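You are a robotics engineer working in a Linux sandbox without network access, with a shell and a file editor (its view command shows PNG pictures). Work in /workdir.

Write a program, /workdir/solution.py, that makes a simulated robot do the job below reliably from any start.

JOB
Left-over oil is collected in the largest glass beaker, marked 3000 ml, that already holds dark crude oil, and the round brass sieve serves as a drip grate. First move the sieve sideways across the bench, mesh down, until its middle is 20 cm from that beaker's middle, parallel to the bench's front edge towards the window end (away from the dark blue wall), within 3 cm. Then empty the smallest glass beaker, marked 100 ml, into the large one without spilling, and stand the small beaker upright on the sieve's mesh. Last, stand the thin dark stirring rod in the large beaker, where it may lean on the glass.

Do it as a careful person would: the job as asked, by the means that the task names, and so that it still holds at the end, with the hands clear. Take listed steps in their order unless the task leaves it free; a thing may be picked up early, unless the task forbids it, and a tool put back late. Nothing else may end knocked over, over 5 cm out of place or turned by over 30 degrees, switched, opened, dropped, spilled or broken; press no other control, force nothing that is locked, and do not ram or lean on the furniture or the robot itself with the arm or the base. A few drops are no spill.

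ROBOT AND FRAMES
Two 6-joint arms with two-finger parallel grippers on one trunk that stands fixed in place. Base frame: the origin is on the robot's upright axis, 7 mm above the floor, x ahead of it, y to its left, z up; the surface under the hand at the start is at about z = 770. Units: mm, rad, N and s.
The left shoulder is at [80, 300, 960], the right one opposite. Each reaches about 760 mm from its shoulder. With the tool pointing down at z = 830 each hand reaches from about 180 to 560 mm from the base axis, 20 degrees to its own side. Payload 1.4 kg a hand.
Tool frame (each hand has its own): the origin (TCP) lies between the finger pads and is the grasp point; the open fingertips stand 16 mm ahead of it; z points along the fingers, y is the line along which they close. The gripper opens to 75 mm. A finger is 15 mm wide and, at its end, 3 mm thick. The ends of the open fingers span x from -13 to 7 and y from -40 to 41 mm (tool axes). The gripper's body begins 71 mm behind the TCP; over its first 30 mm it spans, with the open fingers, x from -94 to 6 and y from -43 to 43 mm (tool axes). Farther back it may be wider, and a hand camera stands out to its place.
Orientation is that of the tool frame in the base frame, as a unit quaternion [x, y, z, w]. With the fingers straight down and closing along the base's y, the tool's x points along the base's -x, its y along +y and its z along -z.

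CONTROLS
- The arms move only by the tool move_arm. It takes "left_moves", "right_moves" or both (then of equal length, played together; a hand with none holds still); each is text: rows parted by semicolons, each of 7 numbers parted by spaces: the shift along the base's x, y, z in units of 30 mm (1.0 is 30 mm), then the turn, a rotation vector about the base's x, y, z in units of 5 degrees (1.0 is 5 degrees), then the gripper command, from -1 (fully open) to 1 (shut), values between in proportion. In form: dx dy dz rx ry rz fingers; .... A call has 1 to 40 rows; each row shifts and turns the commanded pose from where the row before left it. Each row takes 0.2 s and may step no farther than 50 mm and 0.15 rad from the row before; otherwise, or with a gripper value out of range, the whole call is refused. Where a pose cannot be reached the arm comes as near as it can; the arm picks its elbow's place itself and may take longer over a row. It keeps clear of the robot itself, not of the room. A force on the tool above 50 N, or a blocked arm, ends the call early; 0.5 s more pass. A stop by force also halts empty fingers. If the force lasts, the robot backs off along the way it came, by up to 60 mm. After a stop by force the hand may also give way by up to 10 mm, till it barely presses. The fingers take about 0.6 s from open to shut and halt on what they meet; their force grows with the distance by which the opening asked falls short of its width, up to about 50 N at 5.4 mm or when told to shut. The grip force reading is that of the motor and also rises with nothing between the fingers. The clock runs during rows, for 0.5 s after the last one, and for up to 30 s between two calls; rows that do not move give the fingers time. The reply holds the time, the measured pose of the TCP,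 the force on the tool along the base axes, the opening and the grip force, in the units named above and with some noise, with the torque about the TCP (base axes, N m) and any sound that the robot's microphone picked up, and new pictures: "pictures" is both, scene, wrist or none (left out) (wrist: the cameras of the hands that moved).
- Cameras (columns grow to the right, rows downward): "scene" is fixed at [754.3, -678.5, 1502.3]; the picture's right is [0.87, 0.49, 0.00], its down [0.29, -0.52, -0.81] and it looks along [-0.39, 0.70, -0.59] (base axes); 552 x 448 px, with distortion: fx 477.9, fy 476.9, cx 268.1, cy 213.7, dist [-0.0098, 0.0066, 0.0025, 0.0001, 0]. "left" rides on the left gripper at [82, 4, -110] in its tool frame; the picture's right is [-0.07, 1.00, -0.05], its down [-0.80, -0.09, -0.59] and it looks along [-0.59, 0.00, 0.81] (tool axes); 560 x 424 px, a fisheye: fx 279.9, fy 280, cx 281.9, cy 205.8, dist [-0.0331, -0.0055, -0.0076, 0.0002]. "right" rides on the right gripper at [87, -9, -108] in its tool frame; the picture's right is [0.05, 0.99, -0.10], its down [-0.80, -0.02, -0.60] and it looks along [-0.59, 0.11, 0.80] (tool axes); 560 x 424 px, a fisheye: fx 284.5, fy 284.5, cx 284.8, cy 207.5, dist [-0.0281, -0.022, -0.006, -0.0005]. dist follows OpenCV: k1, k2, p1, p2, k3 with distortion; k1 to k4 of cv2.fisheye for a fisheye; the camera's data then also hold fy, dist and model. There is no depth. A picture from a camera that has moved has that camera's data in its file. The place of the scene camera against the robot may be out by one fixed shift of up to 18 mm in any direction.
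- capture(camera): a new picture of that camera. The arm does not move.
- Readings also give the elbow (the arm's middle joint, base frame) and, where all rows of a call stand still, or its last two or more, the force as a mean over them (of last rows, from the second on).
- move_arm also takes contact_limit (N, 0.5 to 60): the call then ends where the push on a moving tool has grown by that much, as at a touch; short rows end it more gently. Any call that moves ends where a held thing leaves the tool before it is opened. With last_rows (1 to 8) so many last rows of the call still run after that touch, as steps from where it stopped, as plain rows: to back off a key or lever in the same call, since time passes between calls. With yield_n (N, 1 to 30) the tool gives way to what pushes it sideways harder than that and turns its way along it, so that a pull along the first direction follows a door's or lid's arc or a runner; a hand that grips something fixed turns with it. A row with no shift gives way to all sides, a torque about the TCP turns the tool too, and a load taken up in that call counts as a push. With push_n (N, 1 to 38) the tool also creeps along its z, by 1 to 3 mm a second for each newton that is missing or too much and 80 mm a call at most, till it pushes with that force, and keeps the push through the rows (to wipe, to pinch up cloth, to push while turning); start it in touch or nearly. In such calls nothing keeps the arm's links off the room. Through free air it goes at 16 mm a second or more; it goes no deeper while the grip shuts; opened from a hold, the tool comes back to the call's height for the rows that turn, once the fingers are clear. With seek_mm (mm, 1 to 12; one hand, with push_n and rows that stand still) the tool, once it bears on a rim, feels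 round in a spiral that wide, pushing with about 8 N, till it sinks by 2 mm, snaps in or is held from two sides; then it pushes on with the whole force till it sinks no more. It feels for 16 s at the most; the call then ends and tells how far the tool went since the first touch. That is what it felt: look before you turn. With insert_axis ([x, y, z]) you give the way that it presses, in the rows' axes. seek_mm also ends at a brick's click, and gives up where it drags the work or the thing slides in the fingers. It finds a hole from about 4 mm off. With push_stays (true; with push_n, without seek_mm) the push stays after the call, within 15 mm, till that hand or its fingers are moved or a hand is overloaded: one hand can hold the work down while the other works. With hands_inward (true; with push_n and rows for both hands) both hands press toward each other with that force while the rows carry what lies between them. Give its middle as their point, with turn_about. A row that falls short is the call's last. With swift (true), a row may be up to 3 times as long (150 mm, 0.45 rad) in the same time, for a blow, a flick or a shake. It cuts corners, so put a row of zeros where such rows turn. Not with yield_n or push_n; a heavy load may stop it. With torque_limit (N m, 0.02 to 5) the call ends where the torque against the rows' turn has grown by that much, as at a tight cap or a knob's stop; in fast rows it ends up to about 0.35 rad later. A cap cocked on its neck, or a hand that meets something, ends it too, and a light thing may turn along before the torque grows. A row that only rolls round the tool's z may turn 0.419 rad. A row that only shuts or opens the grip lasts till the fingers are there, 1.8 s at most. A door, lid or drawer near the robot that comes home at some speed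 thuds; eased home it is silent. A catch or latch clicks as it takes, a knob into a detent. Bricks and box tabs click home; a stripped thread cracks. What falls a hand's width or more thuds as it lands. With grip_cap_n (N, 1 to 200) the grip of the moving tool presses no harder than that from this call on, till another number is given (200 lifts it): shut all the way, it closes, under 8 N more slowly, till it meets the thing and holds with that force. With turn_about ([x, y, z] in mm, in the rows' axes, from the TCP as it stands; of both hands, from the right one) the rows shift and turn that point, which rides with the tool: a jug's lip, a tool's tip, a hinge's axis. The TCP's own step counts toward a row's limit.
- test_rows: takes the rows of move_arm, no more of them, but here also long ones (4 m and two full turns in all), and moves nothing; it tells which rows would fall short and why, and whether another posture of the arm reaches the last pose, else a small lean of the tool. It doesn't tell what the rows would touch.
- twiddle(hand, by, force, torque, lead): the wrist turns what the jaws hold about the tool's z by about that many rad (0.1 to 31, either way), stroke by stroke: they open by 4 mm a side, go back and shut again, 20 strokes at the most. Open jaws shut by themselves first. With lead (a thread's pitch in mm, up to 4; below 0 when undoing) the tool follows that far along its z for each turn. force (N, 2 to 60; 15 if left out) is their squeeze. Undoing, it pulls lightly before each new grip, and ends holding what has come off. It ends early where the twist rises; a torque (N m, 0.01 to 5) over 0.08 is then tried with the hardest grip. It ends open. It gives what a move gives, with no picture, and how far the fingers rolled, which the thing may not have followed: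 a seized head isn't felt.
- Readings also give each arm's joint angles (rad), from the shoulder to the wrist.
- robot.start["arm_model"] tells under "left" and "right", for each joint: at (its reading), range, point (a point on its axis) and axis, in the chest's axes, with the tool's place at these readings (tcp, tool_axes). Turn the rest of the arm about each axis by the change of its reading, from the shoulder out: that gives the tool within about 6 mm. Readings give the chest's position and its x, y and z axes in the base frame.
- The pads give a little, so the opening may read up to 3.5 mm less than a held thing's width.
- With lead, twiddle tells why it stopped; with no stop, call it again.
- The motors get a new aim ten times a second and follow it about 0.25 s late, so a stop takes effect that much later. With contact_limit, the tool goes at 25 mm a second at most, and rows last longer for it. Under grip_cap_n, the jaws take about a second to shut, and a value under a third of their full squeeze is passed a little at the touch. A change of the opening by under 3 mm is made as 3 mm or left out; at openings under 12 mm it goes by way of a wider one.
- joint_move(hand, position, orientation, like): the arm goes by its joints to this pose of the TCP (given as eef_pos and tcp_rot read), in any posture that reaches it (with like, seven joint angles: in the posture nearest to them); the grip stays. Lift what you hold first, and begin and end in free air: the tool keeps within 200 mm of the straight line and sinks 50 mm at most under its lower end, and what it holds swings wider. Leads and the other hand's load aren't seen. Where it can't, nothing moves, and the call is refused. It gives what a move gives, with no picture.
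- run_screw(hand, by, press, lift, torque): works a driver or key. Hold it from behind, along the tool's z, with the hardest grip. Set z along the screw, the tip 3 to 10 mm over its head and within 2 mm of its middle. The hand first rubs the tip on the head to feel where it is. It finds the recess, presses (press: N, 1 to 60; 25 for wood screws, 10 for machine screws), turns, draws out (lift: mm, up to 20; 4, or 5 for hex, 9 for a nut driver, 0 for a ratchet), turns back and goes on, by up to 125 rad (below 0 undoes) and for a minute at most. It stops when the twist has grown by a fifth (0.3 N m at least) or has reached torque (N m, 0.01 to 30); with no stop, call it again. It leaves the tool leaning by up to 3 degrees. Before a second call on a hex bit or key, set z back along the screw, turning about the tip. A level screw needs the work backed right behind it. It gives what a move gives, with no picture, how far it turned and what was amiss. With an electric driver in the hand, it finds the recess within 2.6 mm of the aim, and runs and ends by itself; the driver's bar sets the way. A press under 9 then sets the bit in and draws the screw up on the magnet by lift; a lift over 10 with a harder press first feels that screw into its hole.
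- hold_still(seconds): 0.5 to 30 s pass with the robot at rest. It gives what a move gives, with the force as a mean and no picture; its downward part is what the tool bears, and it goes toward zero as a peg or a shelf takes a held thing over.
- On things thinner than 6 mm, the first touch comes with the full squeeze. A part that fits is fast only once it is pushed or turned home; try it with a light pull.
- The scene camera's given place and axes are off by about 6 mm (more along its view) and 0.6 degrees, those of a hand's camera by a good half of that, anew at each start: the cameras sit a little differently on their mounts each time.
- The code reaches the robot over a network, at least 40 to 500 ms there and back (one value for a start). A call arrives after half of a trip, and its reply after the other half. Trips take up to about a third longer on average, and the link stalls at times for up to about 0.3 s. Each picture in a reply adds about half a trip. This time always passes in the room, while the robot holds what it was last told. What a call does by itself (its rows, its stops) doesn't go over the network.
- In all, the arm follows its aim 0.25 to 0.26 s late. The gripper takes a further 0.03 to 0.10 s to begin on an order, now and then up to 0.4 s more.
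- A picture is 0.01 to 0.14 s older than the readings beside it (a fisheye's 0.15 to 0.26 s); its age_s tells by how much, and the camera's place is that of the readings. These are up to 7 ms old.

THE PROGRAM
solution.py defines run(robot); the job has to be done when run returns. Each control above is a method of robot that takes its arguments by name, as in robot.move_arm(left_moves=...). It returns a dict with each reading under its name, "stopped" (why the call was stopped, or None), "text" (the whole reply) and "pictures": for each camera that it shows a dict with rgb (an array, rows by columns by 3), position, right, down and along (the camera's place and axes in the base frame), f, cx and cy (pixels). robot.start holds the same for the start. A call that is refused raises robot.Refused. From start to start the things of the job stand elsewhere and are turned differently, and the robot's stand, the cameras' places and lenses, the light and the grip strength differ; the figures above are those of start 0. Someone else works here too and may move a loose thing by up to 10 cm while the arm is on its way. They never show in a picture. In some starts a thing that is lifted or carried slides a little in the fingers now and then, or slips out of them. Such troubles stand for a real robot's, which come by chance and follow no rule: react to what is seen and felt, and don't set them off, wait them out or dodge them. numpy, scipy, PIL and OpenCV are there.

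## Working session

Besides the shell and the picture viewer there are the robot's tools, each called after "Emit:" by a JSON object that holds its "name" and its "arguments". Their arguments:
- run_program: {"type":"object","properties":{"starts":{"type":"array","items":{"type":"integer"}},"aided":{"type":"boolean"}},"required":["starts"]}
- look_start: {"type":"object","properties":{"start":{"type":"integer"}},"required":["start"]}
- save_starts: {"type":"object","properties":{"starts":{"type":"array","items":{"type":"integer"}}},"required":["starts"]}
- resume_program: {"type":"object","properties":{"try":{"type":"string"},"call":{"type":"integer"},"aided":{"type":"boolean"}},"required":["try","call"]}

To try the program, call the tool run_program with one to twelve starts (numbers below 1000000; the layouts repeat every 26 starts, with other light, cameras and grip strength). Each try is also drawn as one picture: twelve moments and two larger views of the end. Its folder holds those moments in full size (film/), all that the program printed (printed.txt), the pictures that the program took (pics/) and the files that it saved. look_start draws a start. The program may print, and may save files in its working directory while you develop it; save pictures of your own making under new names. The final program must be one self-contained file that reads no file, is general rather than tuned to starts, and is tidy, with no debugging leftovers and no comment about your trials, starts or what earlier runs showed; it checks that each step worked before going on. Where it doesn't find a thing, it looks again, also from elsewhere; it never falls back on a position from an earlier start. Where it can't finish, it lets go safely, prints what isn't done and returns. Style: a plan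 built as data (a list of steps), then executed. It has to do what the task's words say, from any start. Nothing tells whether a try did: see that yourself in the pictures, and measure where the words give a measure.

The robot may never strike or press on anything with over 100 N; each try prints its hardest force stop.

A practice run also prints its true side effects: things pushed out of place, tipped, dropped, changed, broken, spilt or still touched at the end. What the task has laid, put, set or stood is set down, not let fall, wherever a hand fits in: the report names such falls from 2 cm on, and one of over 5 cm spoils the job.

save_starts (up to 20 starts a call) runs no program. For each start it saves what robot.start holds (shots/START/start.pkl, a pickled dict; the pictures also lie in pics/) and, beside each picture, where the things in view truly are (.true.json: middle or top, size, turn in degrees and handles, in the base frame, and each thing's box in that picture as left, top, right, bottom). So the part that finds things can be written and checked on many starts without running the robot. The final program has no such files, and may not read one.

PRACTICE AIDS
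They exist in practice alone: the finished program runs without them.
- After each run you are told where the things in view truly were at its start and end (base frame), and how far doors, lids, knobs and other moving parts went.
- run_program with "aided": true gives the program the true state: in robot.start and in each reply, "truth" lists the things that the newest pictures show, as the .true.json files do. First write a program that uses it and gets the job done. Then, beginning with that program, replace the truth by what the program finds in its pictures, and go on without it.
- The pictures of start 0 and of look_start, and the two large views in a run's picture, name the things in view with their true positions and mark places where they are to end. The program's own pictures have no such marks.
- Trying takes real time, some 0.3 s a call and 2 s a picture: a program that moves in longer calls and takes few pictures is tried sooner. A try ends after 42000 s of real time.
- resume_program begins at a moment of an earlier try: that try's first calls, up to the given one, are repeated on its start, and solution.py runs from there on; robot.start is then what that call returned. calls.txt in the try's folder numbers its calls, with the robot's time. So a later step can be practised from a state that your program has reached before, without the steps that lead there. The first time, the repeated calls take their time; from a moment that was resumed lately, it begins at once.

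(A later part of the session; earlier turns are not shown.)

```bash
cd /workdir && cat dev/build.sh && dev/build.sh final && wc -l solution.py && awk 'length>100' solution.py | wc -l && grep -n -i -e 'open(' -e 'pickle' -e 'truth' -e 'hooks' -e 'start [0-9]' -e 'trial' -e 'debug' -e 'imwrite' solution.py
```

```text
#!/bin/sh
# build.sh [final]
cd /workdir; cat dev/parts/*.py > solution.py
[ "$1" = final ] || cat dev/wrap.py >> solution.py
python3 -m py_compile solution.py && wc -l solution.py
1876 solution.py
1876 solution.py
0
```

```bash
cd /workdir; ls dev/parts; ls runs | tail -15
```

```text
10_geometry.py
20_arm.py
30_views.py
40_finding.py
50_room.py
60_planning.py
70_body.py
80_job.py
020_start311
020_start374
020_start400
021_start312
021_start313
021_start314
021_start315
021_start316
021_start317
021_start318
021_start319
021_start426
021_start452
021_start478
021_start504
```

```bash
cd /workdir && sed -n 1,480p solution.py
```

```text
"""Collect left-over oil: move the sieve, empty the small beaker, put it on the mesh, stow the rod.

The hands first look at the bench from several postures. Its speckled top ties all pictures
together, which gives the bench's height and the errors of the arms and cameras. The things are
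then found by their rims and edges, and looked at again before each grasp and after each release.
Grasps and ways are planned with a model of the arms. A thing that no single grasp brings to its
goal is set down and taken anew, and a beaker out of reach is first drawn nearer with the rod.

The job itself is the list PLAN at the end of this file. Units: mm, rad, N; base frame.
"""
import contextlib
import copy
import itertools
import math
from collections import Counter, namedtuple

import cv2
import numpy as np
from scipy.optimize import minimize
from scipy.sparse.csgraph import dijkstra
from scipy.spatial.distance import cdist
from scipy.spatial.transform import Rotation

DEG = math.pi / 180
UP = np.array([0.0, 0.0, 1.0])
HANDS = ("left", "right")


class Trouble(Exception):
    """A step cannot go on as planned."""


def first(candidates):
    return next(filter(None, candidates), None)


# ---------------------------------------------------------------------------- geometry

def turn(vector):
    return cv2.Rodrigues(np.asarray(vector, float))[0]


def turn_of(matrix):
    return Rotation.from_matrix(matrix).as_rotvec()


def about_x(angle):
    c, s = math.cos(angle), math.sin(angle)
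    return np.array([[1, 0, 0], [0, c, -s], [0, s, c]])


def about_y(angle):
    c, s = math.cos(angle), math.sin(angle)
    return np.array([[c, 0, s], [0, 1, 0], [-s, 0, c]])


def about_z(angle):
    c, s = math.cos(angle), math.sin(angle)
    return np.array([[c, -s, 0], [s, c, 0], [0, 0, 1]])


def level(angle):
    """The level unit vector (or vectors) with this bearing."""
    return np.stack([np.cos(angle), np.sin(angle), np.zeros_like(angle)], -1)


def bearing(vector):
    return math.atan2(vector[1], vector[0])


def norm(vectors):
    return np.linalg.norm(vectors, axis=-1)


def unit(vectors):
    return vectors / norm(vectors)[..., None]


def at_height(point, z):
    return np.array([point[0], point[1], z])


def apart(a, b):
    """The level distance between two points."""
    return math.hypot(a[0] - b[0], a[1] - b[1])


def ring(count):
    return level(np.arange(count) * 2 * math.pi / count)


def polyline(corners, spacing):
    """Points along the lines through the corners, at most so far apart."""
    corners = np.asarray(corners, float)
    legs = [np.linspace(a, b, int(norm(b - a) / spacing) + 1, endpoint=False)
            for a, b in zip(corners, corners[1:])]
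    return np.vstack(legs + [corners[-1:]])


def attitude(heading, pitch):
    """Tool axes with the fingers pointing so far below level and closing level, camera below."""
    return about_z(heading) @ about_y(math.pi / 2 + pitch)


class Pose(namedtuple("Pose", "p R")):
    """A place p and axes R (as columns)."""

    def __matmul__(self, other):
        return Pose(self.p + self.R @ other.p, self.R @ other.R)

    def inverse(self):
        return Pose(-self.R.T @ self.p, self.R.T)

    def carry(self, points):
        return self.p + np.asarray(points) @ self.R.T

    def shifted(self, shift):
        return Pose(self.p + shift, self.R)

    def toward(self, other, share):
        spin = turn(share * turn_of(other.R @ self.R.T))
        return Pose(self.p + share * (other.p - self.p), spin @ self.R)


def through(*corners):
    """Close poses along the straight ways from each of these poses to the next."""
    poses = [corners[0]]
    for a, b in zip(corners, corners[1:]):
        count = int(max(norm(b.p - a.p), 120 * norm(turn_of(b.R @ a.R.T))) / 8) + 1
        poses += [a.toward(b, (k + 1) / count) for k in range(count)]
    return poses


# ---------------------------------------------------------------------------- the arm

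SHOULDER_OUT, UPPER_ARM, FOREARM, WRIST_LINK = 20.0, 264.0, 252.25, 74.0
ELBOW_STRAIGHT = 0.2402
WRIST_TO_TCP = np.array([44.0, 0.0, 166.3])
JOINT_LOW = np.array([-100, -80, 26, -85, -85, -115]) * DEG
JOINT_HIGH = np.array([100, 112, 168, 85, 85, 115]) * DEG
FRICTION_LAG = np.array([0.22, 0.5, 0.42, 0.6, 0.28, 0.3]) * DEG
LINK_WEIGHTS = np.array([12.0, 9.0, 5.0, 9.0])
FULL_OPEN = 75.0
GRIP_WIDTHS = {"sieve": (1.4, 14), "small": (38, 64), "rod": (1.5, 12)}

# One finger in tool axes, with y counted from the face of its pad.
FINGER_OUTER_EDGE = [(6, 23.3, -70), (6, 23.3, -48), (6, 8.3, -11), (6, 3.3, 16)]
FINGER_BACK_EDGE = [(-2, 0, 16), (-18.4, 0.7, 0), (-51.5, 2.5, -40), (-76, 4, -70)]
FINGER = np.vstack([polyline(FINGER_OUTER_EDGE, 4), polyline(FINGER_BACK_EDGE, 5),
                    polyline([(6, 4, -70), (6, 0, 16)], 4),
                    polyline([(-2, 3.3, 16), (-27, 8.3, -11), (-76, 23.3, -70)], 6)])
PALM = np.vstack([polyline([(6, -43, z), (6, 43, z), (-94, 43, z), (-94, -43, z), (6, -43, z)], 9)
                  for z in (-64, -90)])
BARREL = polyline([(-44, 0, -100), (-44, 0, -185)], 22)

# What is estimated for each arm, as slices of its error vector, with the expected spread of each.
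JOINT_OFFSET, SAG, SHIFT, MOUNT_SHIFT, MOUNT_TURN = (
    slice(0, 6), slice(6, 10), slice(10, 13), slice(13, 16), slice(16, 19))
ARM_SPREAD = np.r_[np.array([0.5, 0.6, 0.6, 2.5, 2.5, 3.5]) * DEG,
                   np.array([0.04, 0.06, 0.25, 0.25]) * DEG, [2.0] * 3, [0.7] * 3, [0.3 * DEG] * 3]
USUAL_SAG = np.array([0.03, 0.03, 0.35, 0.35]) * DEG

Links = namedtuple("Links", "shoulder elbow wrist knuckle plane wrist_axes tool")


class Arm:
    """One arm's kinematics: as its motors read it, and as it truly stands."""

    def __init__(self, name, start):
        self.name = name
        axes = np.array(start["arm_model"][name]["point"]) + start["chest position"]
        self.hub = at_height(axes[0], axes[1][2])
        self.expected = np.zeros(len(ARM_SPREAD))
        self.expected[SAG] = USUAL_SAG
        self.errors = self.expected.copy()
        self.read(start)
        self.home = self.goal = self.q
        self.aim, self.aimed_opening = self.reading, self.opening
        self.lead, self.droop = np.zeros(6), np.zeros(6)
        self.camera = self.reading.inverse().carry(start["pictures"][name]["position"])
        self.load = None
        self._zero = (None, None)

    def read(self, reply):
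        a, side = reply[self.name + "_joint angles"], 1 if self.name == "right" else -1
        self.q = np.array([side * a[0], a[1], a[3], a[4], side * (a[5] - math.pi / 2), side * a[6]])
        self.reading = Pose(np.array(reply[self.name + "_eef_pos"], float),
                            Rotation.from_quat(reply[self.name + "_tcp_rot"]).as_matrix())
        self.opening = reply[self.name + "_grip_width"]
        self.force = np.array(reply[self.name + "_contact_force"], float)

    def posture(self, degrees):
        """Joint readings that are given for the right arm, mirrored for the left."""
        return np.array(degrees) * DEG * (1 if self.name == "right" else [-1, 1, 1, 1, -1, -1])

    def links(self, q):
        plane = about_z(q[0])
        out = plane[:, 0]
        fore = q[1] + q[2] - ELBOW_STRAIGHT
        shoulder = self.hub + SHOULDER_OUT * out
        elbow = shoulder + UPPER_ARM * (math.sin(q[1]) * out + math.cos(q[1]) * UP)
        wrist = elbow + FOREARM * (math.sin(fore) * out + math.cos(fore) * UP)
        wrist_axes = plane @ about_y(q[1] + q[2] + q[3])
        knuckle = wrist + WRIST_LINK * wrist_axes[:, 2]
        axes = wrist_axes @ about_x(q[4]) @ about_z(q[5])
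        return Links(shoulder, elbow, wrist, knuckle, plane, wrist_axes,
                     Pose(knuckle + axes @ WRIST_TO_TCP, axes))

    def _bend(self, q, errors):
        """How far each joint truly stands from its reading: a fixed offset and sag under weight."""
        k = self.links(q)
        hand = k.knuckle + 100 * k.tool.R[:, 2]
        joints = np.array([k.shoulder, k.elbow, k.wrist, k.knuckle, hand])
        middles = (joints[:-1] + joints[1:]) / 2
        bend = errors[JOINT_OFFSET].copy()
        for j, axis in enumerate([k.plane[:, 1]] * 3 + [k.wrist_axes[:, 0]]):
            lever = LINK_WEIGHTS[j:] @ (middles[j:] - joints[j]) / 1000
            bend[j + 1] += errors[SAG][j] * (lever[0] * axis[1] - lever[1] * axis[0])
        return bend

    def _shift(self, errors):
        """The readings of the tool's place are zeroed in the starting posture."""
        if self._zero[0] != errors.tobytes():
            bent = self.links(self.home + self._bend(self.home, errors)).tool.p
            self._zero = (errors.tobytes(), errors[SHIFT] + self.links(self.home).tool.p - bent)
        return self._zero[1]

    def true_links(self, q, errors=None):
        errors = self.errors if errors is None else errors
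        k, shift = self.links(q + self._bend(q, errors)), self._shift(errors)
        return Links(k.shoulder + shift, k.elbow + shift, k.wrist + shift, k.knuckle + shift,
                     k.plane, k.wrist_axes, k.tool.shifted(shift))

    @property
    def tool(self):
        """Where the tool truly is now."""
        return self.true_links(self.q).tool.shifted(self.reading.p - self.links(self.q).tool.p)

    @property
    def lag(self):
        return norm(self.links(self.goal).tool.p - self.reading.p)

    def joints_for(self, pose, leeway=0.0):
        """The joint readings that truly put the tool at this pose, or None."""
        knuckle = pose.p - self._shift(self.errors) - pose.R @ WRIST_TO_TCP - self.hub
        swing = bearing(knuckle)
        axes = about_z(-swing) @ pose.R
        yaw = -math.asin(max(-1.0, min(1.0, axes[1, 2])))
        pitch = math.atan2(axes[0, 2], axes[2, 2]) % (2 * math.pi)
        out = math.hypot(knuckle[0], knuckle[1]) - SHOULDER_OUT - WRIST_LINK * math.sin(pitch)
        up = knuckle[2] - WRIST_LINK * math.cos(pitch)
        cosine = (out ** 2 + up ** 2 - UPPER_ARM ** 2 - FOREARM ** 2) / (2 * UPPER_ARM * FOREARM)
        if abs(cosine) > 1:
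            return None
        fold = math.acos(cosine)
        lean = math.atan2(out, up)
        lean -= math.atan2(FOREARM * math.sin(fold), UPPER_ARM + FOREARM * cosine)
        rolled = about_x(-yaw) @ about_y(-pitch) @ axes
        elbow = fold + ELBOW_STRAIGHT
        q = np.array([swing, lean, elbow, pitch - lean - elbow, yaw, bearing(rolled[:, 0])])
        if (q < JOINT_LOW - 0.2).any() or (q > JOINT_HIGH + 0.2).any():
            return None
        q -= self._bend(q, self.errors)
        return q if np.minimum(q - JOINT_LOW, JOINT_HIGH - q).min() >= leeway else None

    def row_to(self, q):
        """The row of move_arm toward this posture, led by what friction and the load hold back."""
        step = q - self.goal
        lacking = np.sign(step) * FRICTION_LAG - self.lead
        self.lead += np.clip(lacking, -2 * abs(step), 2 * abs(step))
        aim = self.links(q + self.lead + self.droop).tool
        stride = max(norm(aim.p - self.aim.p) / 48, norm(turn_of(aim.R @ self.aim.R.T)) / 0.145, 1)
        aim = self.aim.toward(aim, 1 / stride)
        row = [*(aim.p - self.aim.p) / 30, *turn_of(aim.R @ self.aim.R.T) / (5 * DEG),
               1 - 2 * min(self.aimed_opening / FULL_OPEN, 1)]
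        self.goal, self.aim = q, aim
        return " ".join("%.5f" % value for value in row)

    def relax(self):
        """Make the posture that the arm has reached its goal, so that it presses on nothing."""
        self.goal, self.lead, self.droop = self.q, np.zeros(6), np.zeros(6)

    def grips(self, load):
        narrowest, widest = GRIP_WIDTHS[load.name]
        return narrowest < self.opening < widest

    def parts(self, q, opening, load=None):
        """The arm's shape by name: convex parts, each as points and the radius around them."""
        k = self.true_links(q)
        finger = FINGER + [0, opening / 2, 0]
        housing = self.camera + [6, 0, -9]
        motor = k.knuckle - 70 * k.wrist_axes[:, 0]
        parts = {
            "finger": (k.tool.carry(finger), 0),
            "thumb": (k.tool.carry(finger * [1, -1, 1]), 0),
            "palm": (k.tool.carry(PALM), 1),
            "barrel": (k.tool.carry(BARREL), 31),
            "camera": (k.tool.carry(housing + [[0, -5, 0], [0, 5, 0]]), 16),
            "stalk": (k.tool.carry(np.linspace([-20, 0, housing[2]], housing, 12)), 6),
            "motor": (np.array([k.wrist, (k.wrist + motor) / 2, motor]), 42),
            "forearm": (np.linspace(k.elbow, k.wrist, 8), 42),
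            "upper arm": (np.linspace(k.shoulder, k.elbow, 7)[1:], 42),
        }
        if load:
            parts["load"] = ((k.tool @ load.hold.inverse()).carry(load.shape), 0)
        return parts


# ---------------------------------------------------------------------------- pictures

def blur(image, sigma):
    return cv2.GaussianBlur(image, (0, 0), sigma)


def sample(image, pixels):
    """The image's values at any array of pixel places; zero outside of it."""
    flat = pixels.reshape(-1, pixels.shape[-2], 2).astype(np.float32)
    values = cv2.remap(image, flat[..., 0], flat[..., 1], cv2.INTER_LINEAR)
    return values.reshape(pixels.shape[:-1] + image.shape[2:])


class View:
    """One picture with its lens, and the best estimate of where it was taken from."""

    def __init__(self, name, picture, arms):
        self.name = name
        self.rgb = np.asarray(picture["rgb"])[..., :3].astype(np.float32)
        self.light = np.log(self.rgb.mean(2) + 8)
        self.focal = np.array([picture["f"], picture.get("fy", picture["f"])])
        self.middle = np.array([picture["cx"], picture["cy"]])
        self.dist = np.asarray(picture.get("dist", np.zeros(5)), float)
        self.fisheye = picture.get("model") == "fisheye"
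        axes = np.array([picture["right"], picture["down"], picture["along"]]).T
        axes = Rotation.from_matrix(axes).as_matrix()
        self.given = Pose(np.array(picture["position"], float), axes)
        self.pose = self.given
        self.arm = arms.get(name)
        self.postures = {arm: (arm.q, arm.opening) for arm in arms.values()}
        self.play = np.zeros(6)
        self.clear = None

    def project(self, points, pose=None):
        pose = pose or self.pose
        x, y, z = np.moveaxis((np.asarray(points, float) - pose.p) @ pose.R, -1, 0)
        k = self.dist
        if self.fisheye:
            off = np.maximum(np.hypot(x, y), 1e-9)
            angle = np.arctan2(off, z)
            a2 = np.minimum(angle ** 2, 1.5)
            gain = angle * (1 + a2 * (k[0] + a2 * (k[1] + a2 * (k[2] + a2 * k[3])))) / off
            return np.stack([x * gain, y * gain], -1) * self.focal + self.middle
        x, y = x / np.maximum(z, 1), y / np.maximum(z, 1)
        r2 = np.minimum(x * x + y * y, 2)
        gain = 1 + r2 * (k[0] + r2 * (k[1] + r2 * k[4]))
        bent = [x * gain + 2 * k[2] * x * y + k[3] * (r2 + 2 * x * x),
                y * gain + 2 * k[3] * x * y + k[2] * (r2 + 2 * y * y)]
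        return np.stack(bent, -1) * self.focal + self.middle

    def mask_robot(self):
        """Mark the pixels that show the room, not the robot or the lens's dark corners."""
        height, width = self.light.shape
        clear = np.ones((height, width), np.uint8)
        for arm, (q, opening) in self.postures.items():
            for name, (points, radius) in arm.parts(q, opening).items():
                if arm is self.arm and name not in ("finger", "thumb", "palm", "barrel"):
                    continue
                points = points[(points - self.pose.p) @ self.pose.R[:, 2] > radius + 5]
                if len(points):
                    pixels = self.project(points[:, None] + radius * ring(8) @ self.pose.R.T)
                    pixels = np.clip(pixels.reshape(-1, 2), -2000, 2000).astype(np.int32)
                    cv2.fillConvexPoly(clear, cv2.convexHull(pixels), 0)
        if self.fisheye:
            rows, columns = np.ogrid[:height, :width]
            outer = np.hypot(columns - self.middle[0], rows - self.middle[1]) > 0.48 * width
            clear[outer & (blur(self.rgb.max(2), 1.5) < 14)] = 0
        self.clear = cv2.erode(clear, np.ones((7, 7), np.uint8), borderValue=0).astype(np.float32)


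class Grid:
    """A square raster on level planes, onto which pictures are laid out as seen from above."""

    def __init__(self, low, high, step):
        self.low, self.step = np.asarray(low, float)[:2], step
        self.xy = np.stack(np.meshgrid(np.arange(low[0], high[0], step),
                                       np.arange(low[1], high[1], step), indexing="ij"), -1)

    @classmethod
    def around(cls, middle, reach, step):
        return cls(middle[:2] - reach, middle[:2] + reach, step)

    def pixels(self, view, z):
        return view.project(np.dstack([self.xy, np.full(self.xy.shape[:2], z)]))


WORK_AREA = Grid((150, -620), (980, 620), 2.0)


def speckle(view, z):
    """The picture's fine pattern laid out on the bench, with even contrast."""
    pixels = WORK_AREA.pixels(view, z)
    shrink = view.focal[0] * WORK_AREA.step / (2 * max(view.pose.p[2] - z, 60))
    flat = sample(blur(view.light, max(0.3, 0.35 * shrink)), pixels)
    fine = blur(flat, 1.0) - blur(flat, 3.5)
    seen = cv2.erode(sample(view.clear, pixels), np.ones((5, 5), np.uint8))
    return seen * fine / (np.sqrt(blur(fine * fine, 4)) + 0.004)


def match_speckle(first, second, reach, half=12):
    """Places (x, y, x, y) where patches of one laid-out picture are found again in the other."""
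    reach, pitch = int(reach / WORK_AREA.step), 22 if reach > 40 else 16
    found = []
    for i, j in itertools.product(range(half, first.shape[0] - half, pitch),
                                  range(half, first.shape[1] - half, pitch)):
        patch = first[i - half:i + half + 1, j - half:j + half + 1]
        top, left = max(0, i - half - reach), max(0, j - half - reach)
        field = second[top:i + half + reach + 1, left:j + half + reach + 1]
        energy = float((patch * patch).sum())
        if energy < 0.3 * patch.size or not field.any():
            continue
        fit = cv2.matchTemplate(field, patch, cv2.TM_CCORR) / energy
        _, best, _, (b, a) = cv2.minMaxLoc(fit)
        if not (0 < a < fit.shape[0] - 1 and 0 < b < fit.shape[1] - 1):
            continue
        twin = field[a:a + 2 * half + 1, b:b + 2 * half + 1]
        if best < max(0.35, 0.6 * math.sqrt((twin * twin).sum() / energy)):
            continue
        m = fit[a - 1:a + 2, b - 1:b + 2]
        cross = (m[2, 2] + m[0, 0] - m[2, 0] - m[0, 2]) / 4
        curve = np.array([[m[2, 1] + m[0, 1] - 2 * best, cross],
                          [cross, m[1, 2] + m[1, 0] - 2 * best]])
        if np.linalg.eigvalsh(curve)[1] < -0.05:
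            fine = np.linalg.solve(curve, [(m[0, 1] - m[2, 1]) / 2, (m[1, 0] - m[1, 2]) / 2])
            found.append([i, j, top + a + half + fine[0], left + b + half + fine[1]])
    found = np.reshape(found, (-1, 4)) * WORK_AREA.step + np.tile(WORK_AREA.low, 2)
    if len(found) < 10:
        return found[:0]
    warp, agree = cv2.findHomography(found[:, :2], found[:, 2:], cv2.RANSAC, 2.5)
    return found[agree[:, 0] > 0] if warp is not None and agree.sum() >= 10 else found[:0]


def mount_shift(views):
    """How far a hand's camera sits from its given place, from the outline of its open fingers."""
    view = views[0]
    q, opening = view.postures[view.arm]
    mount = view.arm.links(q).tool.inverse() @ view.given
    light = blur(np.mean([v.light for v in views], 0), 0.6)
    outline = np.vstack([polyline(FINGER_OUTER_EDGE[1:], 3),
                         polyline(FINGER_BACK_EDGE[:3], 3)[:-5]])
    outline = np.array([(outline + [0, opening / 2, 0]) * [1, side, 1] for side in (1, -1)])
    along = unit(np.gradient(view.project(outline, mount), axis=1))
    outward = along[..., ::-1] * np.array([[[-1, 1]], [[1, -1]]])

    def contrast(shifts, gap):
        pixels = view.project(outline - shifts[:, None, None], mount)
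        step = sample(light, pixels + gap * outward) - sample(light, pixels - gap * outward)
        return np.tanh(step / 0.6).mean((1, 2))

    best = np.zeros(3)
    for spacing, count, gap in ((1.5, 9, 2.5), (0.5, 4, 1.2), (0.15, 4, 1.0)):
        steps = np.arange(-count, count + 1) * spacing
        shifts = best + np.array(list(itertools.product(steps, repeat=3)))
        best = shifts[np.argmax(contrast(shifts, gap))]
    return best


# ---------------------------------------------------------------------------- calibration

SCENE_SPREAD = np.r_[[10.0] * 3, [0.45 * DEG] * 3]
PLAY_SPREAD = np.r_[[0.6] * 3, [0.15 * DEG] * 3]
BENCH_SPREAD = np.array([80.0])
HAND_OVER_BENCH = 90.0

Tie = namedtuple("Tie", "first second first_rays second_rays")


class Calibration:
    """Fits the arms' and cameras' errors and the bench's height to the speckle in all views."""

    def __init__(self, arms):
        self.arms = arms
```

```bash
cd /workdir && sed -n 480,960p solution.py
```

```text
        self.arms = arms
        self.scene_errors = np.zeros(6)
        lower_hand = min(arm.reading.p[2] for arm in arms.values())
        self.first_guess = np.array([lower_hand - HAND_OVER_BENCH])
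        self.height = self.first_guess.copy()
        self.ties = []
        self.references = {}

    @property
    def bench(self):
        return float(self.height[0])

    def camera_pose(self, view):
        if view.arm is None:
            shift, spin = np.split(self.scene_errors, 2)
            return Pose(view.given.p + shift, turn(spin) @ view.given.R)
        arm, q = view.arm, view.postures[view.arm][0]
        slack = Pose(arm.errors[MOUNT_SHIFT] + view.play[:3],
                     turn(arm.errors[MOUNT_TURN] + view.play[3:]))
        return arm.true_links(q).tool @ slack @ arm.links(q).tool.inverse() @ view.given

    def place(self, view):
        view.pose = self.camera_pose(view)
        view.mask_robot()

    def survey(self, views):
        """Calibrate from scratch; tells whether both hands' pictures are tied to each other."""
        for arm in self.arms.values():
            shift = mount_shift([view for view in views if view.arm is arm])
            arm.expected[MOUNT_SHIFT] = arm.errors[MOUNT_SHIFT] = shift
        pairs = [(a, b) for a, b in itertools.combinations(views, 2) if a.arm or b.arm]
        for reach, mixed in ((70, False), (70, True), (16, True), (8, True)):
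            for view in views:
                self.place(view)
            flat = {view: speckle(view, self.bench) for view in views}
            ties = [self._tie(a, b, flat[a], flat[b], reach)
                    for a, b in pairs if mixed or a.arm is b.arm]
            self.ties = [tie for tie in ties if tie]
            self._adjust(8)
        for view in views:
            self.place(view)
        self.references = {view: speckle(view, self.bench) for view in views}
        across = [tie for tie in self.ties if {tie.first.name, tie.second.name} == set(HANDS)]
        return sum(len(tie.first_rays) for tie in across) > 150

    def add(self, view):
        """Place a new picture, and refine the calibration if it shows enough of the bench."""
        self.place(view)
        if view.arm is None or not self.references:
            return
        flat = speckle(view, self.bench)
        nearest = sorted(self.references, key=lambda other: norm(other.pose.p - view.pose.p))[:3]
        ties = [self._tie(view, other, flat, speckle(other, self.bench), 16) for other in nearest]
        if any(ties):
            self.ties += [tie for tie in ties if tie]
            self._adjust(2)
            self.place(view)

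    def _tie(self, first, second, first_flat, second_flat, reach):
        found = match_speckle(first_flat, second_flat, reach)
        if not len(found):
            return None
        z = np.full((len(found), 1), self.bench)
        return Tie(first, second, unit(np.c_[found[:, :2], z] - first.pose.p) @ first.pose.R,
                   unit(np.c_[found[:, 2:], z] - second.pose.p) @ second.pose.R)

    def _landing(self, view, rays):
        """Where rays meet the bench, and how that moves with the camera's shift and turn."""
        rays = rays @ view.pose.R.T
        legs = rays * ((self.bench - view.pose.p[2]) / rays[:, 2:])
        by_shift = np.zeros((len(rays), 2, 3))
        by_shift[:, :, :2] = np.eye(2)
        by_shift[:, :, 2] = -rays[:, :2] / rays[:, 2:]
        by_turn = np.cross(legs[:, None], by_shift)
        return view.pose.p[:2] + legs[:, :2], np.dstack([by_shift, by_turn])

    def _sensitivity(self, view, start, count):
        """How the camera's shift (against the bench) and turn follow from all the unknowns."""
        rates = np.zeros((6, count))
        rates[2, start[id(self.height)]] = -1
        for values in (view.arm.errors, view.play) if view.arm else (self.scene_errors,):
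            for k, value in enumerate(values):
                values[k] = value + 1e-5
                moved = self.camera_pose(view)
                values[k] = value
                spin = moved.R @ view.pose.R.T
                rates[:, start[id(values)] + k] = np.r_[moved.p - view.pose.p,
                                                        spin[2, 1], spin[0, 2], spin[1, 0]] / 1e-5
        return rates

    def _adjust(self, rounds):
        """Robust Gauss-Newton steps that make tied rays meet on the bench."""
        views = list(dict.fromkeys(view for tie in self.ties for view in tie[:2]))
        blocks = [(self.height, self.first_guess, BENCH_SPREAD),
                  (self.scene_errors, 0, SCENE_SPREAD)]
        blocks += [(arm.errors, arm.expected, ARM_SPREAD) for arm in self.arms.values()]
        blocks += [(view.play, 0, PLAY_SPREAD) for view in views if view.arm]
        ends = np.cumsum([len(block[0]) for block in blocks])
        start = {id(block[0]): end - len(block[0]) for block, end in zip(blocks, ends)}
        spread = np.concatenate([block[2] for block in blocks])
        for _ in range(rounds):
            for view in views:
                view.pose = self.camera_pose(view)
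            rates = {view: self._sensitivity(view, start, len(spread)) * spread for view in views}
            normal = np.eye(len(spread))
            pull = np.concatenate([values - usual for values, usual, _ in blocks]) / spread
            landings = [(*self._landing(tie.first, tie.first_rays),
                         *self._landing(tie.second, tie.second_rays)) for tie in self.ties]
            misses = [np.median(norm(here - there)) for here, _, there, _ in landings]
            typical = max(1.0, 2 * np.median(misses or [0]))
            for tie, (here, by_first, there, by_second) in zip(self.ties, landings):
                miss = here - there
                weight = np.repeat(1 / (1 + (norm(miss) / typical) ** 2), 2)
                slope = np.dstack([by_first, -by_second]).reshape(-1, 12)
                heights = tie.first.pose.p[2] + tie.second.pose.p[2] - 2 * self.bench
                slope[:, [2, 8]] -= miss.reshape(-1, 1) / heights  # shrinking the room must not pay
                both = np.vstack([rates[tie.first], rates[tie.second]])
                normal += both.T @ (slope.T * weight @ slope) @ both
                pull += both.T @ (slope.T @ (weight * miss.ravel()))
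            step = np.linalg.solve(normal, pull) * spread
            for (values, _, _), change in zip(blocks, np.split(step, ends[:-1])):
                values -= change
        for view in views + list(self.references):
            view.pose = self.camera_pose(view)


# ---------------------------------------------------------------------------- finding things

Edge = namedtuple("Edge", "inward offset")


class Round(namedtuple("Round", "top radius")):
    """An open round thing, by the middle and the radius of its rim."""

    @property
    def middle(self):
        return self.top

    def gaps(self, points):
        offsets = points - self.top
        return np.hypot(norm(offsets[:, :2]) - self.radius, np.maximum(offsets[:, 2], 0))


class Rod(namedtuple("Rod", "near far")):
    """The two ends of the rod's axis."""

    @property
    def middle(self):
        return (self.near + self.far) / 2

    @property
    def length(self):
        return norm(self.far - self.near)

    @property
    def along(self):
        return unit(self.far - self.near)

    def gaps(self, points):
        offsets, along = points - self.near, self.along
        nearest = np.outer(np.clip(offsets @ along, 0, self.length), along)
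        return norm(offsets - nearest) - ROD_RADIUS


# Ranges (from, to, step) in which the radius and the height of each round thing are sought.
SIZES = {"sieve": ((65, 82, 2.0), (40, 50, 5.0)),
         "large": ((70, 87, 2.0), (180, 230, 2.5)),
         "small": ((23, 29, 2.0), (63, 81, 2.5))}
ROD_RADIUS, ROD_LENGTHS = 3.4, (170, 230)
MESH_HEIGHT, FLOOR_HEIGHT = 4.5, 5.0
EDGE_DOUBT = 15.0
SEARCHED = (200, -560), (920, 560)
LEAST_STREAK, OIL_DARKNESS = 0.28, 0.72

# How well a thing has to show: at all, to be sought no farther, and as a small rim in a new place.
LEAST_SCORE, STAYING_SCORE, SURE_SCORE = 0.28, 0.38, 0.63


def brass(view):
    """For each pixel, how much its colour is that of brass, from 0 to 1."""
    logs = np.log(blur(view.rgb, 0.6) + 4)
    logs -= logs.mean(2, keepdims=True)
    red, green, blue = np.moveaxis(logs - np.median(logs[view.clear > 0], 0), -1, 0)
    yellow = (red + green) / 2 - blue
    orange = (red - green) / np.maximum(yellow, 0.1)
    return np.clip((yellow - 0.2) / 0.4, 0, 1) * np.clip((0.6 - orange) / 0.2, 0, 1)


def gleam(view, distance):
    """For each pixel, how much it stands out as a bright line as wide as a glass rim so far off."""
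    width = max(0.7, 1.1 * view.focal[0] / distance)
    return np.tanh((blur(view.light, width) - blur(view.light, 2.5 * width)) / 0.07)


def seen_mean(views, values, points, least=0.3):
    """The mean of values(view) over the points that the views show; it fades if they show few."""
    weights = [sample(view.clear, view.project(points)) for view in views]
    total = sum((values(view) * weight).sum() for view, weight in zip(views, weights))
    return total / (np.sum(weights) + least * len(points))


def climb(score, guess, steps):
    """The nearby arguments at which the score is highest."""
    corners = guess + np.vstack([np.zeros(len(guess)), np.diag(steps)])
    options = {"initial_simplex": corners, "xatol": 0.05, "fatol": 1e-4, "maxfev": 400}
    return minimize(lambda x: -score(x), guess, method="Nelder-Mead", options=options).x


def circle_kernel(radius, step):
    size = int(radius / step) + 3
    rows, columns = np.ogrid[-size:size + 1, -size:size + 1]
    kernel = np.maximum(0, 1 - abs(np.hypot(rows, columns) - radius / step))
    return (kernel / kernel.sum()).astype(np.float32)


def best_circle(views, images, grid, heights, radii, halo=0):
    """The level circle along which the images are highest (and, with a halo, low around it)."""
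    best = (-1, None)
    for z in heights:
        pixels = [grid.pixels(view, z) for view in views]
        total = sum(sample(images[view] * view.clear, at) for view, at in zip(views, pixels))
        seen = sum(sample(view.clear, at) for view, at in zip(views, pixels))

        def mean_around(radius):
            kernel = circle_kernel(radius, grid.step)
            sums = [cv2.filter2D(image, -1, kernel, borderType=cv2.BORDER_CONSTANT)
                    for image in (total, seen)]
            return sums[0] / (sums[1] + 0.3 * len(views))

        for radius in radii:
            score = mean_around(radius)
            if halo:
                score -= (mean_around(radius + halo) + mean_around(10)) / 3
            cell = np.unravel_index(np.argmax(score), score.shape)
            if score[cell] > best[0]:
                best = (score[cell], Round(at_height(grid.xy[cell], z), radius))
    return best[1]


def fit_round(name, views, bench, rough, keep_size):
    """The sieve or beaker that shows best close to a rough guess, and how well it shows."""
    circle = ring(72)
    images = {view: brass(view) if name == "sieve" else gleam(view, norm(view.pose.p - rough.top))
              for view in views}

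    def outline(view, top, radius):
        """Brass ends at the rim's far half and at the foot's near half."""
        far = circle @ (top - view.pose.p) > -radius
        middles = np.where(far[:, None], top, at_height(top, bench))
        pixels = view.project(middles + radius * circle)
        outward = 1.5 * unit(view.project(middles + (radius + 1) * circle) - pixels)
        return sample(images[view], pixels - outward) - sample(images[view], pixels + outward)

    def shape(x):
        return Round(at_height(x, rough.top[2]), rough.radius) if keep_size else Round(x[:3], x[3])

    def score(x):
        top, radius = shape(x)
        rim = top + radius * circle
        if name == "sieve":
            return seen_mean(views, lambda view: outline(view, top, radius), rim)
        return seen_mean(views, lambda view: sample(images[view], view.project(rim)), rim)

    guess = rough.top[:2] if keep_size else np.r_[rough.top, rough.radius]
    if name == "sieve" or keep_size:
        spread = [np.arange(-18, 19, 3)] * 2 + [[0], np.arange(0, 13, 3)]
        guess = max((guess + shift for shift in itertools.product(*spread[:len(guess)])), key=score)
    best = climb(score, guess, np.full(len(guess), 1.5))
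    return shape(best), score(best)


def find_round(name, views, bench, grid, known=None):
    """The sieve or a beaker within the grid and how well it shows; a known one keeps its size."""
    fits = [fit_round(name, views, bench, known, True)] if known else []
    if known and fits[0][1] >= STAYING_SCORE:
        return fits[0]
    radii, heights = SIZES[name]
    radii = [known.radius] if known else np.arange(*radii)
    heights = [known.top[2]] if known else bench + np.arange(*heights)
    middle = at_height(grid.xy.mean((0, 1)), heights[0])
    images = {view: brass(view) if name == "sieve" else gleam(view, norm(view.pose.p - middle))
              for view in views}
    rough = best_circle(views, images, grid, heights, radii, halo=45 * (name == "sieve"))
    return max(fits + [fit_round(name, views, bench, rough, bool(known))], key=lambda fit: fit[1])


def laid_out_light(views, grid, z):
    """The mean of the pictures' brightness on a level plane, each less its slow changes."""
    total, count = 0, 0.2
    for view in views:
        pixels = grid.pixels(view, z)
        light, seen = sample(view.light, pixels), sample(view.clear, pixels)
        slow = blur(light * seen, 15) / (blur(seen, 15) + 1e-3)
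        total, count = total + seen * np.clip(light - slow, -0.6, 0.6), count + seen
    return total / count


def bare_bench(views, bench):
    """For each cell of the work area, how well the views agree on the bench's speckle there."""
    flats = np.array([speckle(view, bench) for view in views])
    squares = (flats ** 2).sum(0)
    others = ((flats != 0).sum(0) - 1).astype(np.float32)
    return blur(flats.sum(0) ** 2 - squares, 3) / (blur(squares * others, 3) + 0.3)


def best_lines(image, grid, angles, length, response):
    """Middles and directions of the stretches along which the image responds most, best first."""
    size, found = max(image.shape), []
    centre, new_centre = (np.array(image.shape) - 1) / 2, np.full(2, (size - 1) / 2)
    for angle in angles:
        axes = about_z(angle)[:2, :2]
        warp = np.c_[axes[::-1, ::-1], (centre - axes @ new_centre)[::-1]]
        turned = cv2.warpAffine(image, warp, (size, size),
                                flags=cv2.INTER_LINEAR | cv2.WARP_INVERSE_MAP)
        score = cv2.blur(response(cv2.blur(turned, (1, 9))), (1, int(length / grid.step)))
        cell = np.unravel_index(np.argmax(score), score.shape)
        middle = grid.low + grid.step * (centre + axes @ (cell - new_centre))
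        found.append((score[cell], middle, level(angle)))
    peaks = [line for k, line in enumerate(found)
             if line[0] == max(other[0] for other in found[max(0, k - 6):k + 7])]
    return [line[1:] for line in sorted(peaks, key=lambda line: -line[0])]


def find_edge(views, bench):
    """The bench's front edge: a long step to brighter at the near border of the bare top."""
    def brighter_beyond(image):
        return np.tanh((np.roll(image, 2, 1) - np.roll(image, -2, 1)) / 0.3)

    views = [view for view in views if view.arm]
    bare = (blur(bare_bench(views, bench), 4) > 0.45).astype(np.float32)
    wide = cv2.erode(bare, np.ones((21, 21)), borderValue=0)
    image = laid_out_light(views, WORK_AREA, bench) * blur(cv2.dilate(wide, np.ones((51, 51))), 5)
    angles = np.arange(25, 155, 0.5) * DEG
    middle, along = best_lines(image, WORK_AREA, angles, 600, brighter_beyond)[0]
    inward = np.cross(along, UP)
    return Edge(inward, middle @ inward[:2])


def across(view, points, along, offset):
    """The pixels of points on a rod's axis, and of those that lie so far to either side."""
    aside = offset * unit(np.cross(along, points - view.pose.p))
    return view.project(np.array([points, points + aside, points - aside]))


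def rod_score(views, near, far, edge, full_contrast=0.5):
    """How clearly a dark line shows on the bench, with like ground on both sides."""
    points, along = np.linspace(near, far, 60), unit(far - near)
    on_bench = points @ edge.inward > edge.offset + EDGE_DOUBT

    def darkness(view):
        rays = points - view.pose.p
        beside = 1.4 * ROD_RADIUS + 1.5 * norm(rays)[:, None] / view.focal[0]
        inner = sample(view.light, across(view, points, along, 0.6 * ROD_RADIUS)).mean(0)
        sides = sample(view.rgb, across(view, points, along, beside)[1:]) + 8
        ratio = cv2.blur(np.log(sides[0] / sides[1]), (1, 9))
        alike = 1 / (1 + (norm(ratio - 0.7 * ratio.mean(1, keepdims=True)) / 0.2) ** 4)
        broadside = np.minimum(3 * norm(np.cross(unit(rays), along)), 1) ** 2
        contrast = np.log(sides.mean(2).min(0)) - inner
        return on_bench * alike * broadside * np.tanh(contrast / full_contrast)

    return seen_mean(views, darkness, points)


def rod_sightings(views, rod, edge):
    """How well each view by itself shows the rod close to this place, best first."""
    shifts = np.outer([-3, -1.5, 0, 1.5, 3], np.cross(UP, rod.along))
    scores = [max(rod_score([view], *(rod + shift), edge, 0.2) for shift in shifts)
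              for view in views]
    return sorted(scores, reverse=True)


def rod_evidence(views, points):
    """For each point on a line through the rod's middle, how much speaks for the rod there."""
    evidence = np.zeros(len(points))
    for view in views:
        pixels = across(view, points, points[-1] - points[0], 2.2 * ROD_RADIUS)
        colours, seen = np.log(sample(view.rgb, pixels) + 8), sample(view.clear, pixels[0])
        body = (norm(points - points.mean(0)) < 60) & (seen > 0.5)
        if body.sum() > 15:
            off = colours - np.median(colours[0, body], 0)
            grey = off.mean(-1)
            alike = np.exp(-(grey / 0.4) ** 2 - (norm(off - grey[..., None]) / 0.2) ** 2)
            ridge = np.clip(np.prod(colours[1:] - colours[0], 0).mean(-1) / 0.12 - 0.1, 0, 1)
            own = np.maximum(alike[0] - alike[1:].mean(0), ridge)
            sharpness = view.focal[0] / norm(points - view.pose.p)
            evidence += seen * sharpness * (own - 0.4 * (1 - alike[1:].mean(0)) - 0.02)
    return evidence


def find_rod(views, bench, edge, grid, known=None):
    """The rod as it lies on the bench, and how well it shows; a known one keeps its length."""
    z = bench + ROD_RADIUS

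    def darker_than_sides(image):
        return np.clip(np.minimum(np.roll(image, 4, 1), np.roll(image, -4, 1)) - image, -0.5, 0.5)

    def refined(middle, along):
        ends, aside = at_height(middle, z) + np.outer([-60, 60], along), np.cross(UP, along)
        shifts = climb(lambda x: rod_score(views, *(ends + np.outer(x, aside)), edge),
                       np.zeros(2), [1.5, 1.5])
        return Rod(*(ends + np.outer(shifts, aside)))

    def certainty(rod):
        """One view confirms the known place; it takes two to show a new one."""
        unmoved = known and (norm(np.cross(rod - known.middle, known.along)) < 10).all()
        return rod_sightings(views, rod, edge)[0 if unmoved else 1]

    on_bench = grid.xy @ edge.inward[:2] > edge.offset + EDGE_DOUBT
    image, angles = laid_out_light(views, grid, z) * on_bench, np.arange(-90, 90, 1.5) * DEG
    lines = best_lines(image, grid, angles, ROD_LENGTHS[0] - 30, darker_than_sides)[:4]
    if known:
        inward = 20 * known.along * (known.along @ edge.inward)
        lines.append((known.middle + inward, level(bearing(known.along))))
    core = max((refined(*line) for line in lines),
               key=lambda rod: rod_score(views, *rod, edge) + certainty(rod))
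    points = core.middle + np.outer(np.arange(-170, 171), core.along)
    evidence = rod_evidence(views, points)
    if known:
        evidence[points @ edge.inward < edge.offset + 4] *= 0.2
    total = np.cumsum(evidence)
    lengths = [round(known.length)] if known else range(*ROD_LENGTHS)
    length = max(lengths, key=lambda n: (total[n:] - total[:-n]).max())
    moved = norm((points[length:] + points[:-length]) / 2 - known.middle) if known else 0
    begin = np.argmax(total[length:] - total[:-length] - 0.06 * moved)
    ends = sorted(points[[begin, begin + length]], key=lambda end: norm(end[:2]))
    return Rod(*ends), certainty(core)


def new_streaks(views, earlier, lines):
    """For each line of points, how much shows there that earlier views from the same spots lack."""
    score = np.zeros(len(lines))
    for view in views:
        before = first(other for other in earlier[::-1] if norm(other.pose.p - view.pose.p) < 20)
        if before:
            distance = norm(view.pose.p - lines.mean((0, 1)))
            then, now = gleam(before, distance / 1.6), gleam(view, distance / 1.6)
            then = sample(np.dstack([before.clear, cv2.erode(then, None), cv2.dilate(then, None)]),
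                          before.project(lines)).T
            now = sample(np.dstack([view.clear, now]), view.project(lines)).T
            novelty = abs(now[1] - np.clip(now[1], then[1], then[2]))
            change = (np.minimum(novelty, 0.4) * now[0] * then[0]).mean(0)
            score += change - np.median(change)
    return score


def find_standing_rod(views, earlier, bench, large, length):
    """The rod as it leans in the large beaker, or None."""
    floor, inner = at_height(large.top, bench + FLOOR_HEIGHT), large.radius - 2 * ROD_RADIUS
    feet = np.vstack([r * ring(int(r / 1.5) + 1) for r in np.linspace(0, inner, 8)])
    spans = (inner * ring(90) - feet[:, None]).reshape(-1, 3)
    spans[:, 2] = np.sqrt(length ** 2 - norm(spans) ** 2)
    feet = floor + np.repeat(feet, 90, 0)
    lines = feet[:, None] + spans[:, None] * np.linspace(0.45, 0.98, 20)[:, None]
    score = new_streaks(views, earlier, lines)
    best = np.argmax(score)
    return Rod(feet[best], feet[best] + spans[best]) if score[best] > LEAST_STREAK else None


def find_rod_hold(views, earlier, bench, arm):
    """How the rod sits in the fingers now: it may have swung round between the pads."""
    _, hold, shape = arm.load
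    pivot = hold.p[2] * UP
    free = shape[norm(shape - pivot) > 40] - pivot
    tries = np.array(list(itertools.product(range(-90, 91), (-2, 0, 2), range(-4, 5, 2))))
    lines = [pivot + [slip, 0, 0] + free @ about_x(skew * DEG) @ about_y(swing * DEG)
             for swing, skew, slip in tries]
    lines = (arm.tool @ hold.inverse()).carry(lines)
    score = new_streaks(views, earlier, lines)
    score[lines[..., 2].min(1) < bench] = 0
    if score.max() < 0.1 + 1.5 * max(0, *score[abs(tries[:, 0]) < 6]):
        return hold
    return Pose(pivot, about_y(tries[np.argmax(score), 0] * DEG)) @ hold.shifted(-pivot)


def find_beaker_hold(view):
    """How deep the small beaker sits in this camera's hand now, by its greenish rim and foot."""
    _, hold, shape = view.arm.load
    circle = shape[0, 0] * ring(48)
    rings = np.vstack([circle + shape[-1, 2] * UP, 0.96 * circle + 2 * UP])
    shifts = np.array(list(itertools.product(range(-6, 7), range(-2, 3), range(-16, 26))))
    pixels = view.project((view.arm.tool @ hold.inverse()).carry(rings - shifts[:, None]))
```

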